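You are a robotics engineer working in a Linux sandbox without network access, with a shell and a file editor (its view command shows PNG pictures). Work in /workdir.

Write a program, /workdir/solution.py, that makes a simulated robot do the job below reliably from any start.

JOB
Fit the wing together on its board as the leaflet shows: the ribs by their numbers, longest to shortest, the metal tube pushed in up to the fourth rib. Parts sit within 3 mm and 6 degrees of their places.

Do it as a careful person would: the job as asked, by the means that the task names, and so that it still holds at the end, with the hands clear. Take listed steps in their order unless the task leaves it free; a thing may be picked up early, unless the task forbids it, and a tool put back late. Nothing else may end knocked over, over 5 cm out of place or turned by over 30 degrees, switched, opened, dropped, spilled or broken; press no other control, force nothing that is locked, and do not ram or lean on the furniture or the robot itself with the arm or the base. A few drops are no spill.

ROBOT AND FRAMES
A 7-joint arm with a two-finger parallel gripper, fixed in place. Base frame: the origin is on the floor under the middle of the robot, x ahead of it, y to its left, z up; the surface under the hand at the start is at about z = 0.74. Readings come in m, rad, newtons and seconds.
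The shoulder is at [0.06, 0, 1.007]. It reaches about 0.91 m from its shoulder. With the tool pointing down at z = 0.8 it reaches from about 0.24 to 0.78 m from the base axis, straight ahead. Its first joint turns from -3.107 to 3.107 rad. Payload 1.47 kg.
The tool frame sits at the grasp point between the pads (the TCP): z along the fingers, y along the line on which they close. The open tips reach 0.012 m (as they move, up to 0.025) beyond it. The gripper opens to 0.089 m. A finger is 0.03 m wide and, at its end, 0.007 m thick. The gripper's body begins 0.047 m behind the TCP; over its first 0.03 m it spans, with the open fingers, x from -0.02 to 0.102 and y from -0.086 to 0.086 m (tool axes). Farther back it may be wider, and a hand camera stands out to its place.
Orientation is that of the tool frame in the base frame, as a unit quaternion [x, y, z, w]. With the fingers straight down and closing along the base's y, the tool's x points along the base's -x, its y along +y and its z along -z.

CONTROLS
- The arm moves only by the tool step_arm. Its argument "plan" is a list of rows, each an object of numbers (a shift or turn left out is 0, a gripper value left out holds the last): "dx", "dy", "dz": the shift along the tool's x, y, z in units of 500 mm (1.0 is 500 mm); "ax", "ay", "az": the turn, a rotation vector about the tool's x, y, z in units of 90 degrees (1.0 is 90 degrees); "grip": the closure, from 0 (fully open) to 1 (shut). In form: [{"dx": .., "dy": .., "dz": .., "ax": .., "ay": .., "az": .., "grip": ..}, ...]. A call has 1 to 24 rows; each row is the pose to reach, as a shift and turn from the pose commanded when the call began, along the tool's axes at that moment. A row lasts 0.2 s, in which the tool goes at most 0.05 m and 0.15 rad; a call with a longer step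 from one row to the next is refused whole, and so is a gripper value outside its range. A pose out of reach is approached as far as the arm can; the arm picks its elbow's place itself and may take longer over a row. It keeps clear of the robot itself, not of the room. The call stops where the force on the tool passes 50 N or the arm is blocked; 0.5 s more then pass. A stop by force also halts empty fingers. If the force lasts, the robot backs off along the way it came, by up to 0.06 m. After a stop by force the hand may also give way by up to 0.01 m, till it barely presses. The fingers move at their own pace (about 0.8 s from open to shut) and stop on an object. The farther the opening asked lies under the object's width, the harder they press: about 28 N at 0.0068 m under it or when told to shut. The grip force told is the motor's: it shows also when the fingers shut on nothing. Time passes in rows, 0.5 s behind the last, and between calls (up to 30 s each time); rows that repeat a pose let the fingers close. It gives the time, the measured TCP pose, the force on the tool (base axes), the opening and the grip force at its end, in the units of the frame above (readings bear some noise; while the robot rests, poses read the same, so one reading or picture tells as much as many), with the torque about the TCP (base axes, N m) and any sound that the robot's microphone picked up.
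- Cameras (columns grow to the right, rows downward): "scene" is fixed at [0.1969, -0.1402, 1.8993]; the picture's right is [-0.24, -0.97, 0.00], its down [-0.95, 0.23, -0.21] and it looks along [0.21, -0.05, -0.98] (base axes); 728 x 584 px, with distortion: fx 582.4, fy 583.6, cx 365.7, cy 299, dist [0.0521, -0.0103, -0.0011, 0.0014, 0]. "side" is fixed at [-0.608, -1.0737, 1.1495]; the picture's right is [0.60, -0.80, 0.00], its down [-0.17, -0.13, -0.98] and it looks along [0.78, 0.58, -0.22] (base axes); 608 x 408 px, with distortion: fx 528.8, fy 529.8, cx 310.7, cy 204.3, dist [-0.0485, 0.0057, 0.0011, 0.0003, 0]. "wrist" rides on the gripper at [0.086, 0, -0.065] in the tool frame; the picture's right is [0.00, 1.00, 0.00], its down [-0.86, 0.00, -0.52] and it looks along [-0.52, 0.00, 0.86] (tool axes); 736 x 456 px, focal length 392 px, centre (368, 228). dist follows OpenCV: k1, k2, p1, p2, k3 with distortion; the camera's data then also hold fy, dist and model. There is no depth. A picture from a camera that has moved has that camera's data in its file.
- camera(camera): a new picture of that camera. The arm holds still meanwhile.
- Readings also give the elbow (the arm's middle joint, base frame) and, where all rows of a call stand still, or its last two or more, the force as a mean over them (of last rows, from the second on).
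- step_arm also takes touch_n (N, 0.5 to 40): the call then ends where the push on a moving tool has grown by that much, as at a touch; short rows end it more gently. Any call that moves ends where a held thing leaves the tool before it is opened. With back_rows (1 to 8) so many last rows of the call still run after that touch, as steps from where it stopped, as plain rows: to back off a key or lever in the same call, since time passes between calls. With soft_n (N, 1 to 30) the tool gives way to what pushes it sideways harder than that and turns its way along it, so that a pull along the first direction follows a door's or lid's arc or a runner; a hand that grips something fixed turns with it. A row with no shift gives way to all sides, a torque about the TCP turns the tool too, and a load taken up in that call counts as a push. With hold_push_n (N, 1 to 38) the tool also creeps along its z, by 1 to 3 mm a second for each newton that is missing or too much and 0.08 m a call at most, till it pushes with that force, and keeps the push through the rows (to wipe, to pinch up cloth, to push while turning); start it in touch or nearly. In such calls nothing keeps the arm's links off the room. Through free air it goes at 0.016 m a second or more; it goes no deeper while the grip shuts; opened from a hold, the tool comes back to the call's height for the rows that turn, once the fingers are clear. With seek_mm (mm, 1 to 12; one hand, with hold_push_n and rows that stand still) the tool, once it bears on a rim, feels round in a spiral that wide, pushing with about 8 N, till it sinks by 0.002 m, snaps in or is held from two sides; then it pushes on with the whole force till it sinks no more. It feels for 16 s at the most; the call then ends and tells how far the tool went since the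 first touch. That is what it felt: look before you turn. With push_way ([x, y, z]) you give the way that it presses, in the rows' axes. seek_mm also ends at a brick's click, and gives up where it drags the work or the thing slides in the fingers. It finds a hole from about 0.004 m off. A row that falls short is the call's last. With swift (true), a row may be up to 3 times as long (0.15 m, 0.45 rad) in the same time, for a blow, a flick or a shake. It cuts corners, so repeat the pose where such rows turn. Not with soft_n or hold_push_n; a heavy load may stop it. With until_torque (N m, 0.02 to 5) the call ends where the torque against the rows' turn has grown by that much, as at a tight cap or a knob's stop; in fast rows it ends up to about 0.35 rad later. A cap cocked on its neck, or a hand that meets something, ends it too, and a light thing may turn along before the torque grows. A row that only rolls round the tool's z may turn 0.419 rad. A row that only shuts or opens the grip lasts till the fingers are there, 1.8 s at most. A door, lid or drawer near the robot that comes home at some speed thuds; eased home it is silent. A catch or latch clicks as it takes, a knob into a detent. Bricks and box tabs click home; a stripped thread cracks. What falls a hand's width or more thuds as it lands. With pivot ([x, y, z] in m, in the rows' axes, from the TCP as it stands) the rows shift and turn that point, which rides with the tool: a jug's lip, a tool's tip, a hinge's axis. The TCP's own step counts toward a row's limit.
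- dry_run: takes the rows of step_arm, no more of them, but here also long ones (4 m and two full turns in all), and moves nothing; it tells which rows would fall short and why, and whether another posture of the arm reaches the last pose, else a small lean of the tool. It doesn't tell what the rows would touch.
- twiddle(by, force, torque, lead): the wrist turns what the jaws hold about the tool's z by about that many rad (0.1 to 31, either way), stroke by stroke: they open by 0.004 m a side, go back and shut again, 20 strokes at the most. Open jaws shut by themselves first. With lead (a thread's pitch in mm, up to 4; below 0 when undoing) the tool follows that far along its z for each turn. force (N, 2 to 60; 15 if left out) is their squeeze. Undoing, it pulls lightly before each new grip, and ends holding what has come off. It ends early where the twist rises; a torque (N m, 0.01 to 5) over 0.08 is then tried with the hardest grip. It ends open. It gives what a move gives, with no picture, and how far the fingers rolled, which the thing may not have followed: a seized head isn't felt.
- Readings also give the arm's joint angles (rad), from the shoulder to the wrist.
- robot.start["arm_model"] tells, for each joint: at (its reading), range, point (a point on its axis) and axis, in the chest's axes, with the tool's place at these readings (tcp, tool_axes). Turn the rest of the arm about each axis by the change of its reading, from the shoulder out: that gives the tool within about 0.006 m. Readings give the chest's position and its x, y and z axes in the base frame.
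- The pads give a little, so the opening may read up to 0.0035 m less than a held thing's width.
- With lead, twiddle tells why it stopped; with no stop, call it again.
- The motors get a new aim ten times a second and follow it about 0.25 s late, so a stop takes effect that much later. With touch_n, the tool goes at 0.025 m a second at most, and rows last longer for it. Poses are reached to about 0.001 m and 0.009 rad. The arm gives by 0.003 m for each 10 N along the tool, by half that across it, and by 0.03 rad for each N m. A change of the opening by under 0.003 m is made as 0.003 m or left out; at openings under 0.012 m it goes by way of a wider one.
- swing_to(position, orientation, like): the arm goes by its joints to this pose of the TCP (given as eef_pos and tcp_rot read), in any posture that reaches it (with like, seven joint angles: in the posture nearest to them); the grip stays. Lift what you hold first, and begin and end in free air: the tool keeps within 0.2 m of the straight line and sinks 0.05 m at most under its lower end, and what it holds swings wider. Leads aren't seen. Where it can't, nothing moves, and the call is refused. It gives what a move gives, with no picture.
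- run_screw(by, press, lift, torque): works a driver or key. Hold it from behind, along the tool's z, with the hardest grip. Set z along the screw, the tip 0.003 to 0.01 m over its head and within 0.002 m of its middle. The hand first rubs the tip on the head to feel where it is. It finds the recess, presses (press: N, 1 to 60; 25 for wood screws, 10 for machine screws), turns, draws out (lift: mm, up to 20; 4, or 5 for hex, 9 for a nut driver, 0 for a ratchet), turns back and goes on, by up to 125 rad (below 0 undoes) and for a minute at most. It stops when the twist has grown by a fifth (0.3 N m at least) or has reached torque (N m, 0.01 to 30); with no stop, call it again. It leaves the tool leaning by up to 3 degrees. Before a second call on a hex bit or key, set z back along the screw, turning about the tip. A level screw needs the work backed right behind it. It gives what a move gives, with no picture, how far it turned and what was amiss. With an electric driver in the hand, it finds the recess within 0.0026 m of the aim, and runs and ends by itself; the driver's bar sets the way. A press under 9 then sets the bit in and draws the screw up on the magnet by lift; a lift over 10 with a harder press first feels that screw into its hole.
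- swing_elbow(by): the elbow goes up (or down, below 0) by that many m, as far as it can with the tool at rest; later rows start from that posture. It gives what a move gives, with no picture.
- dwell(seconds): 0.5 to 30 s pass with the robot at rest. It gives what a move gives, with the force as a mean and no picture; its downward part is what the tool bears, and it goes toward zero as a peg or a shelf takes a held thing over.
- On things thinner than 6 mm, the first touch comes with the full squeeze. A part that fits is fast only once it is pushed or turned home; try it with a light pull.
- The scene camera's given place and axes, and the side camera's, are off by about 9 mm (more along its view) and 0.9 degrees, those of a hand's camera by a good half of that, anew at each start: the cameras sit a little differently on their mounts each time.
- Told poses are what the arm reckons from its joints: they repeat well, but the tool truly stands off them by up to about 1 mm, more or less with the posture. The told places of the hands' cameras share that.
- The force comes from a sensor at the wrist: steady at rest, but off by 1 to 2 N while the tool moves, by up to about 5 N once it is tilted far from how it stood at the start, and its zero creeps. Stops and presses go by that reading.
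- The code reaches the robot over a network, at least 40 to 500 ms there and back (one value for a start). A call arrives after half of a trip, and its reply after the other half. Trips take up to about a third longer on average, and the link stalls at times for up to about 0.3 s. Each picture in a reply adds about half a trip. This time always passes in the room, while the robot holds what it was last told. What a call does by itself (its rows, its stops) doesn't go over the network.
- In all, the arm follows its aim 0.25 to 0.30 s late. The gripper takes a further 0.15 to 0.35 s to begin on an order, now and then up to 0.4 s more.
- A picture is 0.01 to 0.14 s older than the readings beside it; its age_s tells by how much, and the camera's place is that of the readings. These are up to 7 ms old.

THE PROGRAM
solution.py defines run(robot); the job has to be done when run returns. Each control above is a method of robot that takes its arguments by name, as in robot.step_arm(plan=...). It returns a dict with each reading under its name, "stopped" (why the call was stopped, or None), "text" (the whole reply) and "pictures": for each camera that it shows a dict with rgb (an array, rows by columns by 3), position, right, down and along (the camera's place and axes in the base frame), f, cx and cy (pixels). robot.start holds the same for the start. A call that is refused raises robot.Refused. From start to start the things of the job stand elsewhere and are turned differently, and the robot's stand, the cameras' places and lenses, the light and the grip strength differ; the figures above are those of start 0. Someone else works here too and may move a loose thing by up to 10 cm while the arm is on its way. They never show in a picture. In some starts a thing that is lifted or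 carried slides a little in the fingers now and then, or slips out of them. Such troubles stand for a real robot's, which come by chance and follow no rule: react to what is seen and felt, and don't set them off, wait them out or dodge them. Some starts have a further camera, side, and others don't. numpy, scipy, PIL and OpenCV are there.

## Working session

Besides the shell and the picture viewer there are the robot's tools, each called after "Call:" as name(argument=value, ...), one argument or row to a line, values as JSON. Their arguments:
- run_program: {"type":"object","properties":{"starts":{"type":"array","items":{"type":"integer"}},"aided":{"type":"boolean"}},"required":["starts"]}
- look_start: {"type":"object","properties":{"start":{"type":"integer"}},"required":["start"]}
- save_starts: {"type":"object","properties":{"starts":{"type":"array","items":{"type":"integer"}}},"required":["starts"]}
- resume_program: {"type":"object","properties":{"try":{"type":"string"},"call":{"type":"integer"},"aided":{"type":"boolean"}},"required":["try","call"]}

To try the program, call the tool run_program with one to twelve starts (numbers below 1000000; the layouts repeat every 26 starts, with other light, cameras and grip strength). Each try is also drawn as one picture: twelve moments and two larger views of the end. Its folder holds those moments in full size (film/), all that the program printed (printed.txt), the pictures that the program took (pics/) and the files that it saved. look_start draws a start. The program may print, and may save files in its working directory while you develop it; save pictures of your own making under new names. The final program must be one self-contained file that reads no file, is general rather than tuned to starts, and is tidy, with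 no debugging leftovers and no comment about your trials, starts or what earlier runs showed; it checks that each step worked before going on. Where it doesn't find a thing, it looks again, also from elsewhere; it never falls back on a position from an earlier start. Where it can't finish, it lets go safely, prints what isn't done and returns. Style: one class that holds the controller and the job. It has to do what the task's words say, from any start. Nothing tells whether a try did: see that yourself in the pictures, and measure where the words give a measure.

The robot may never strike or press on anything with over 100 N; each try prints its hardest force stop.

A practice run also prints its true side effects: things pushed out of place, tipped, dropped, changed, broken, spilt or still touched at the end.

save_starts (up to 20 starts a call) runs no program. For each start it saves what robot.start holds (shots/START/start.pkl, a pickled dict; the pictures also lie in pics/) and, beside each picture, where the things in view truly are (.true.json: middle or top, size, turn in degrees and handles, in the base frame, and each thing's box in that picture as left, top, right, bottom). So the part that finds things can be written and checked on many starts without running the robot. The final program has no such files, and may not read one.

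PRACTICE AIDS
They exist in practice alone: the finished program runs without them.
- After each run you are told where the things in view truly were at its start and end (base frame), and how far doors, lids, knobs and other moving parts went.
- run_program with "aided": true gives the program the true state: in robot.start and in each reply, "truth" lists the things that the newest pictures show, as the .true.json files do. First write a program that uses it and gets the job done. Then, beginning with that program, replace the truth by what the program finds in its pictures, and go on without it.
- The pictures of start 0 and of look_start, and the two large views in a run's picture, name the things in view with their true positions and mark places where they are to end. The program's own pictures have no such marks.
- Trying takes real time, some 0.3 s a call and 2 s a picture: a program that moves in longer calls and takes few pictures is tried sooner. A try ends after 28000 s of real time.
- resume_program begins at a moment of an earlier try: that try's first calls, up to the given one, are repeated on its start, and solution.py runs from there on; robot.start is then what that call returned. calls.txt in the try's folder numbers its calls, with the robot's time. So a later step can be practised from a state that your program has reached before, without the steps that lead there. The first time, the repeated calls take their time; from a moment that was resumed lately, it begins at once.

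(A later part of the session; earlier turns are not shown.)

View /workdir/v/a.png

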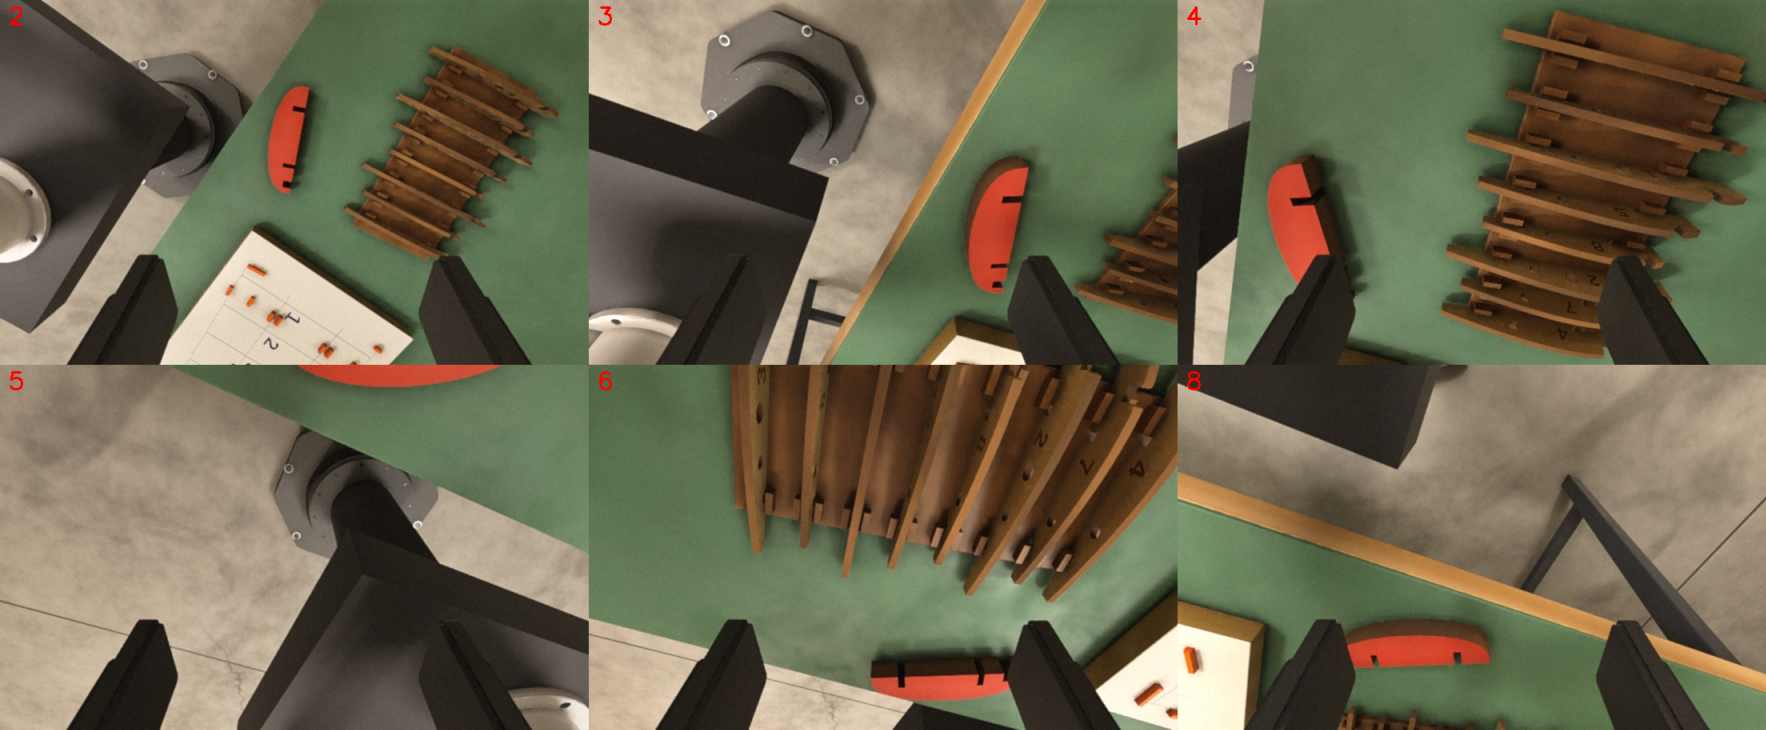

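```bash
cd /workdir && wc src/* && cat src/c_find.py
```

```text
   352   2230  15503 src/a_geometry.py
   254   1593  11856 src/b_vision.py
   346   2566  19006 src/c_find.py
   749   4825  41642 src/d_robot.py
   103    378   4138 src/x_dev.py
    21    103   1092 src/y_exp.py
    96    574   4995 src/y_phys.py
    59    390   3116 src/y_survey.py
  1980  12659 101348 total


# ---------------------------------------------------------------- finding things

def on_plane(view, pixels, height):
    """Where the rays through pixels meet a level plane."""
    rays = np.c_[(pixels - view.centre) / view.focal, np.ones(len(pixels))] @ view.camera[:3, :3].T
    return view.camera[:3, 3] + rays * ((height - view.camera[2, 3]) / np.minimum(rays[:, 2], -0.05))[:, None]


def match_blocks(view, blocks):
    """The board's rough pose from the pattern of its orange blocks, or None."""
    colours = cv2.blur(view.image, (2, 2))
    red, blue = tint_of(colours)
    orange = (red > 0.4) & (blue < -0.4) & (colours[..., 0] > 0.4 * view.white) & view.free
    _, _, stats, middles = cv2.connectedComponentsWithStats(orange.astype(np.uint8))
    spots = on_plane(view, middles[stats[:, 4] >= 5][1:], BOARD_Z + 4)[:, :2]
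    if not 6 <= len(spots) <= 120:
        return None
    spots = spots[:, 0] + 1j * spots[:, 1]
    model = np.array([complex(*block.corners.mean(0)[:2]) for block in blocks])
    best, result = 5.5, None
    for yaw in np.radians(np.arange(0, 360, 1.5)):
        shifts = (spots[:, None] - model * np.exp(1j * yaw))
        trials = shifts.ravel()
        scores = np.exp(-np.abs(shifts - trials[:, None, None]).min(2) ** 2 / 50).sum(1)
        if scores.max() > best:
            best, middle = scores.max(), trials[scores.argmax()]
            result = pose(middle.real, middle.imag, BOARD_Z, yaw)
    return result


def wing_masks(view, parts, board):
    """The pixels that may show a fitted part, and those that are sure to show its wood unless something lies on it."""
    wood, carbon = np.zeros((2, *view.free.shape), np.uint8)
    for part in parts:
        if part.fitted:
            (carbon if part.kind == 'carbon' else wood)[paint(view, part.body, view.seen @ board @ part.place) > 0] = 1
    margin = np.ones((3, 3), np.uint8)
    return cv2.dilate(wood | carbon, margin) > 0, cv2.erode(wood, margin) > cv2.dilate(carbon, margin, iterations=2)


def materials(view):
    """A map of the picture for each material: 1 where it shows, -1 where something else does, 0 where unknown."""
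    colours = cv2.GaussianBlur(view.image, (0, 0), 0.7)
    table = is_table(colours) & view.free
    if table.mean() > 0.02:
        weight = cv2.blur(table.astype(np.float32), (81, 81))[..., None]
        light = cv2.blur(colours * table[..., None], (81, 81)) + 0.03 * np.median(colours[table], 0)
        colours = colours * (weight + 0.03) / light * np.exp([TABLE_TINT[0], 0, TABLE_TINT[1]]) * 115
    red, blue = tint_of(colours)
    level, warmth = colours[..., 1] / 200, red - blue
    pale = (red > -0.11) & (blue < -0.14) & (warmth > 0.1) & (level > 0.6)
    grey = (red > -0.1) & (warmth < 0.23) & ~pale
    span = np.ones((int(16 * view.focal / (view.camera[2, 3] - BOARD_Z)) | 1,) * 2, np.uint8)
    beyond = cv2.morphologyEx((grey & view.free & (view.board == 0)).astype(np.uint8), cv2.MORPH_OPEN, span)
    beyond = cv2.morphologyEx(cv2.dilate(beyond, span), cv2.MORPH_CLOSE, span, iterations=3) > 0
    scarlet = (red > 0.5) & (blue > -0.48 * red) & (level > 0.08)
    wood = ((red > -0.02) & (warmth > 0.2) | pale) & (red < 0.72) & ~scarlet
    wood &= ~(is_paper(colours, 200) & (view.board > 0))
    masks = dict(rib=wood, edge=wood & (red < 0.19) & (level > 0.6) & (warmth < 0.8),
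                 spar=wood & ((red > 0.16) | (level < 0.6)), face=wood & (red < 0.26) & (level > 0.5), tip=scarlet,
                 carbon=np.where(view.board, is_kind(colours, 'carbon', 170),
                                 grey & (level < 0.75) | (level < 0.17) & (warmth < 0.4)),
                 tube=grey & (level > np.where(view.board, 0.2, 0.35)))
    layers = {kind: np.where(mask & ~beyond, 1, -1).astype(np.float32) * view.clear for kind, mask in masks.items()}
    for kind in ('rib', 'edge', 'spar', 'face'):
        layers[kind][view.wing & (layers[kind] > 0)] = 0
    layers['tube'] *= np.where((layers['tube'] < 0) | (view.board == 0), 1, 0.2 + 4 * view.wood).astype(np.float32)
    return layers


def lay_flat(view, layer, height, cell):
    """A map of the picture as seen from above on a level plane, and the place of the map's middle."""
    middle = on_plane(view, view.centre[None], height)[0]
    half = int(min(1.15 * np.linalg.norm(middle - view.camera[:3, 3]), 500) / cell)
    grid = np.arange(-half, half + 1) * cell
    points = np.dstack([*np.meshgrid(grid, grid), np.zeros((len(grid),) * 2)]) + middle
    pixels = project(view, apply(view.seen, points)).astype(np.float32)
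    return cv2.remap(layer, pixels[..., 0], pixels[..., 1], cv2.INTER_LINEAR), middle


def find_bars(view, layer, length, width, height, least, cell=2.0):
    """Poses of rectangles that are filled with a material and have little of it round them, best first."""
    flat, middle = lay_flat(view, layer, height, cell)
    half = len(flat) // 2
    inner = [int(size / cell) | 1 for size in (length - 4, width - 2)]
    boxes = [inner, (inner[0] + 14, inner[1]), (inner[0], inner[1] + 10), (inner[0], inner[1] + 14)]
    peaks = []
    for angle in np.arange(0, 180, 1.0 if length > 10 * width else 2.0):
        turned = cv2.warpAffine(flat, cv2.getRotationMatrix2D((half, half), angle, 1), flat.shape)
        bar, longer, wide, wider = (cv2.boxFilter(turned, -1, box, normalize=False) for box in boxes)
        fill = bar / np.prod(inner)
        score = fill - 0.15 * (longer - bar) / (14 * inner[1]) - 0.4 * (wider - wide) / (4 * inner[0])
        score[fill < least] = 0
        while score.max() > least + 0.2:
            row, column = np.unravel_index(score.argmax(), score.shape)
            place = pose(*middle, np.radians(angle)) @ pose((column - half) * cell, (row - half) * cell)
            peaks.append((score[row, column], place))
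            score[max(0, row - inner[1] - 4):row + inner[1] + 5] = 0
    found = []
    for _, place in sorted(peaks, key=lambda peak: -peak[0]):
        if not any(overlap(place, length, other, length, width + 12) for other in found):
            found.append(place)
    return found


def overlap(place, length, other, other_length, reach):
    """Whether a bar lies along another one, within a reach to either side."""
    x, y, _ = apply(inverse(other) @ place, np.outer(np.linspace(-0.5, 0.5, 9), (length, 0, 0))).T
    return ((abs(x) < other_length / 2) & (abs(y) < reach)).mean() > 0.3


def bar_size(part):
    """The rectangle that a part fills when seen from above."""
    if part.kind == 'tip':
        return 104, 24
    if part.material == 'face':
        return part.length, 12
    return part.length, 22 if part.width > 20 else min(part.width, 6)


def fit(part, guess, views, spreads, reaches=(8, 4, 2.5, 2)):
    """The pose near a guess at which a part's outline meets the pictures, and how many of its points agree."""
    values, count = adjust(views, lambda x: [view.seen @ guess @ twist(x) for view in views],
                           lambda view, relation, reach: outline_marks(view, part.shape, part.material, relation, reach),
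                           spreads, reaches)
    return guess @ twist(values), count


def cover(view, layer, shape, place):
    """The area of a shape's silhouette that shows a material, less the area that does not."""
    mask = paint(view, shape, view.seen @ place, 3)
    return float((cv2.resize(mask.astype(np.float32), layer.shape[::-1], interpolation=cv2.INTER_AREA) * layer).sum())


def likeness(view, layer, shape, place):
    """1 where a material fills a shape's silhouette and is nowhere round it, 0 where nothing sets it off."""
    mask = paint(view, shape, view.seen @ place)
    ring = cv2.dilate(mask, np.ones((9, 9), np.uint8)) > cv2.dilate(mask, np.ones((5, 5), np.uint8))
    if mask.sum() < 50 or not ring.any():
        return 0.0
    return float(layer[mask > 0].mean() - layer[ring].mean()) / 2


def right_wood(part, view, place):
    """Tells the two spars apart: the main spar is of a yellower wood than the rear one."""
    inside = (cv2.erode(paint(view, part.shape, view.seen @ place), np.ones((3, 3), np.uint8)) > 0) & view.free
    if part.kind != 'spar' or not inside.any():
        return inside.any()
    red, blue = tint_of(view.image[inside])
    return (-np.median(blue) > 1.45 * np.median(red)) == (part.name == 'main spar')


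def between_ends(view, part, place, reach=60):
    """A strip's pose, moved along its length till it lies between the places where its even top face ends."""
    along = np.arange(-part.length / 2 - reach, part.length / 2 + reach + 0.1, 0.25)
    points = [[(x, y, part.height) for x in along] for y in np.linspace(-1.5, 1.5, 5)]
    pixels = project(view, apply(view.seen @ place, points))
    colours = cv2.GaussianBlur(read_image(view, pixels), (15, 1), 3).mean(0)
    looks = np.array([1.5 * colours[:, 1] / view.white, *2 * np.array(tint_of(colours + 0.08 * view.white))])
    steps = np.linalg.norm(np.gradient(looks, axis=1), axis=0) * read_mask(view.free, pixels[2])
    rough, first = np.cumsum(np.maximum(steps - 0.015, 0)), np.arange(8 * reach + 1)
    last = first + round(part.length * 4)
    scores = steps[first] + steps[last] - 0.5 * (rough[last - 10] - rough[first + 10])
    return place @ pose(along[scores.argmax()] + part.length / 2)


def laid(view, part, middle, surface):
    """The pose of a part on a surface, with its middle on the camera's line of sight through another pose."""
    sight = middle[:3, 3] - view.camera[:3, 3]
    return raised(shifted(middle, sight * (surface + part.height / 2 - middle[2, 3]) / sight[2]), -part.height / 2)


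def measure(part, guess, views, surfaces):
    """A part's pose from a wide and a close view; it is tried on each surface, and both ways round if they differ."""
    if part.kind in ('carbon', 'tube'):
        place = settle(part, guess, views, surfaces, [0.7, 0.4, 0, 0, 0, 4])
        return between_ends(views[1], part, place, 14) if part.kind == 'carbon' else place
    options = []
    for surface, turn in product(surfaces, (0, np.pi)):
        place = start = laid(views[0], part, guess, surface) @ pose(yaw=turn)
        if part.kind in ('spar', 'edge'):
            place, _ = fit(part, place, views, [4, 3, 4, 1, 40, 20], (14, 8, 4, 2.5))
            options.append(fit(part, place, views[1:], [2, 1, 1, 40 if part.kind == 'spar' else 1, 5, 5], (3, 2, 2)))
        else:
            place, _ = fit(part, place, views[1:], [4, 4, 0.01, 0.01, 0.01, 40], (14, 14, 8, 4, 2.5, 2))
            mismatch = np.linalg.norm((start - place)[:2, 3])
            options.append((place, fit(part, place, views, [1, 1, 0.01, 0.01, 0.01, 5], (3, 2))[1] - 5 * mismatch))
    return max(options, key=lambda option: option[1])[0]


def settle(part, guess, views, surfaces, strides):
    """The pose near a guess at which a part's silhouette covers most of its material; it needs no sharp outline."""
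    layers = [materials(view)[part.material] for view in views]

    def score(option):
        return sum(cover(view, layer, part.shape, option) for view, layer in zip(views, layers))

    def refined(place):
        for size, stride in product((6, 6, 3, 3, 3, 1.5, 1.5, 1), np.diag(strides)[np.nonzero(strides)]):
            place = max((place @ twist(step * stride) for step in (0, size, -size)), key=score)
        return place

    places = sorted((laid(views[0], part, guess, surface) for surface in surfaces), key=score)
    return max(map(refined, places[-2:]), key=score)


def roll_of(place):
    return np.arctan2(place[2, 1], place[2, 2])


def in_wing(views, shape, place):
    """Whether a shape's silhouettes lie mainly on parts that are fitted."""
    masks = [(paint(view, shape, view.seen @ place) > 0) & view.free for view in views]
    return np.mean([view.wing[mask].sum() / max(1, mask.sum()) for view, mask in zip(views, masks)]) > 0.7


def identify(parts, wide, guess, views, surfaces):
    """The posture and pose that best explain a loose thing, which may have fallen over or lie aslant.

    Also returns the share of the outline that the pictures bear out.
    """
    def trial(posture, start):
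        roll = 200 if posture.width > 20 or posture.kind == 'rib' and posture.roll else 5
        place, count = fit(posture, start, views, [4, 3, 4, roll, 40, 20], (14, 14, 8, 4, 2.5, 2))
        edge_on = posture.material == 'face' and abs(posture.roll + roll_of(place)) < 0.5
        wrong = edge_on or abs(roll_of(place)) > 1.15 or in_wing(views, posture.shape, place)
        return 0 if wrong else count, posture, place

    options = [trial(posture, laid(wide, posture, guess, surface) @ pose(yaw=turn))
               for part in parts for posture in (part, *part.fallen) for surface in surfaces for turn in (0, np.pi)]
    options = sorted(options, key=lambda option: -option[0])[:3]
    options += [trial(posture, place @ pose(step)) for _, posture, place in options for step in (-24, -12, 0, 12, 24)]
    count, posture, place = max(options, key=lambda option: option[0])
    return posture, place, count / max(1, sum(len(outline(view, posture.shape, view.seen @ place)[0]) for view in views))


def crowding(view, part, place):
    """For each spot along a part, the share of the room for the fingers that something else takes up."""
    shares = {}
    for spot in part.spots:
        middle, width, _ = section(part, spot)
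        points = apply(place, [(spot + x, middle + side * (width / 2 + y), 0)
                               for x in range(-16, 17, 4) for y in (4, 7, 10, 14) for side in (-1, 1)])
        colours = colours_at(view, points)
        shares[spot] = 1 - (is_table(colours) | is_paper(colours, view.white)).mean()
    return shares


def open_side(view, part, place):
    """The side of a part, 1 or -1, on which there is much more bare table than on the other, or else 0."""
    points = np.array(list(product(np.linspace(-0.45, 0.45, 19) * part.length, part.width / 2 + np.array([5, 9, 13]), [0])))
    left, right = (is_table(colours_at(view, apply(place, points * (1, side, 1)))).mean() for side in (1, -1))
    return np.sign(left - right) * (abs(left - right) > 0.3)


def clings(part, before, after, place, height):
    """Whether the wood beside a part has come along with it, when the part was lifted between two views."""
    points = apply(place, list(product(range(-140, 141, 2), (-34, -28, -22, -16, -10, 10, 16, 22, 28, 34), [0])))
    signs = []
    for view, lift, own in ((before, 0, 0), (after, 0, height), (after, height, height)):
        itself = cv2.dilate(paint(view, part.shape, view.seen @ raised(place, own)), np.ones((13, 13), np.uint8))
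        pixels = project(view, apply(view.seen, points + (0, 0, lift))).astype(np.float32)[None]
        signs.append(cv2.remap(materials(view)['rib'] * (itself == 0), pixels[..., 0], pixels[..., 1], cv2.INTER_NEAREST)[0])
    was, stayed, came = np.array(signs)[:, np.all(signs, 0)]
    return 1.3 * (came != was).sum() + 8 < (stayed != was).sum()


def upright(part, place):
    """A fitted pose without its roll, which the fingers take out, and without a pitch that is mere noise."""
    yaw, pitch, _ = Rotation.from_matrix(place[:3, :3]).as_euler('ZYX')
    middle = pose(*apply(place, (0, 0, part.height / 2)), yaw, pitch if abs(pitch) > 0.015 else 0)
    return middle @ pose(z=-part.height / 2)


def as_gripped(part, posture, place):
    """The posture, with its pose, that the fingers will hold when they close on a part that lies so."""
    if part.kind == 'tip' and place[2, 2] < 0.997:
        held = part if len(part.blocked) % 2 else posture_of(part, 0.0)
        held.pose = place
        return held
    slant = 0.4 if part.width > 20 else 0.25
    if abs(posture.roll + roll_of(place)) < slant:
        posture, place = part, place @ posture.offset
    if abs(roll_of(place)) > slant:
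        roll = posture.roll + roll_of(place)
    elif posture.roll < -2 and place[2, 3] > BOARD_Z + 8:
        roll = -np.pi / 2
    else:
        posture.pose = upright(posture, place)
        return posture
    held = posture_of(part, roll)
    held.pose = place @ posture.offset @ inverse(held.offset)
    return held


RACK = SimpleNamespace(material='rib', shape=prism(box_outline(100, 4), 0, -106, 106))


def fit_rack(views, guess):
    """The rack's pose, and for each view a map of the wood that shows beyond its floor."""
    rack, _ = fit(RACK, raised(guess, TABLE_Z - guess[2, 3]), views, [4, 4, 0.01, 0.01, 0.01, 30], (12, 6, 3, 2))
    return rack, [materials(view)['rib'] * (paint(view, RACK.shape, view.seen @ rack) == 0) for view in views]


def rack_moved(view, rack):
    """Whether the rack has slid so far that another rib may stand where one was seen."""
    wood = materials(view)['rib']
    return np.argmax([cover(view, wood, RACK.shape, rack @ pose(shift)) for shift in (0, -26, 26)]) > 0


def read_rack(views, layers, rack, ribs):
    """The ribs that stand in the rack, each with its pose; they are told apart by their lengths."""
    scores, places = np.zeros((2, 8, len(ribs))), {}
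    for way, slot_number, number in np.ndindex(scores.shape):
        guess = rack @ pose(26 * slot_number - 91, 0, RACK_Z - TABLE_Z, (way - 0.5) * np.pi)
        place, _ = fit(ribs[number], guess, views, [2, 1, 0.01, 0.01, 0.01, 8], (6, 2.5))
        places[way, slot_number, number] = place
        scores[way, slot_number, number] = sum(cover(view, layer, ribs[number].shape, place)
                                               for view, layer in zip(views, layers))
    scores[scores.max(2).sum(1).argmax()] += 40
    found = []
    for slot_number in range(8):
        way, number = np.unravel_index(scores[:, slot_number].argmax(), (2, len(ribs)))
        if scores[way, slot_number, number] > 150:
            found.append((ribs[number], places[way, slot_number, number]))
    return found


def find_stray(views, layers, rack, rib, others):
    """The pose of a rib that stands anywhere in the rack among the others, or None."""
    layers = [layer * ~np.any([cv2.dilate(paint(view, other.shape, view.seen @ other.pose), np.ones((5, 5), np.uint8))
                               for other in others] + [0 * layer], 0) for view, layer in zip(views, layers)]
    steps = np.array(list(product(np.arange(-108, 109, 1.5), range(-54, 55, 3), [0]))) @ rack[:3, :3].T
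    options = []
    for yaw in np.radians(np.arange(80, 101, 2.5)):
        place = rack @ pose(z=RACK_Z - TABLE_Z, yaw=yaw)
        points = apply(place, rib.shape.samples[::4, 0] * [0.98, 0, 0.9] + [0, 0, 1]) + steps[:, None]
        scores = 0
        for view, layer in zip(views, layers):
            pixels = project(view, apply(view.seen, points)).astype(np.float32)
            scores += cv2.remap(layer, pixels[..., 0], pixels[..., 1], cv2.INTER_LINEAR).mean(1)
        options.append((scores.max(), shifted(place, steps[scores.argmax()])))
    score, place = max(options, key=lambda option: option[0])
    return fit(rib, place, views, [3, 2, 1, 0.01, 10, 20], (6, 3, 2))[0] if score > 0.12 else None
```

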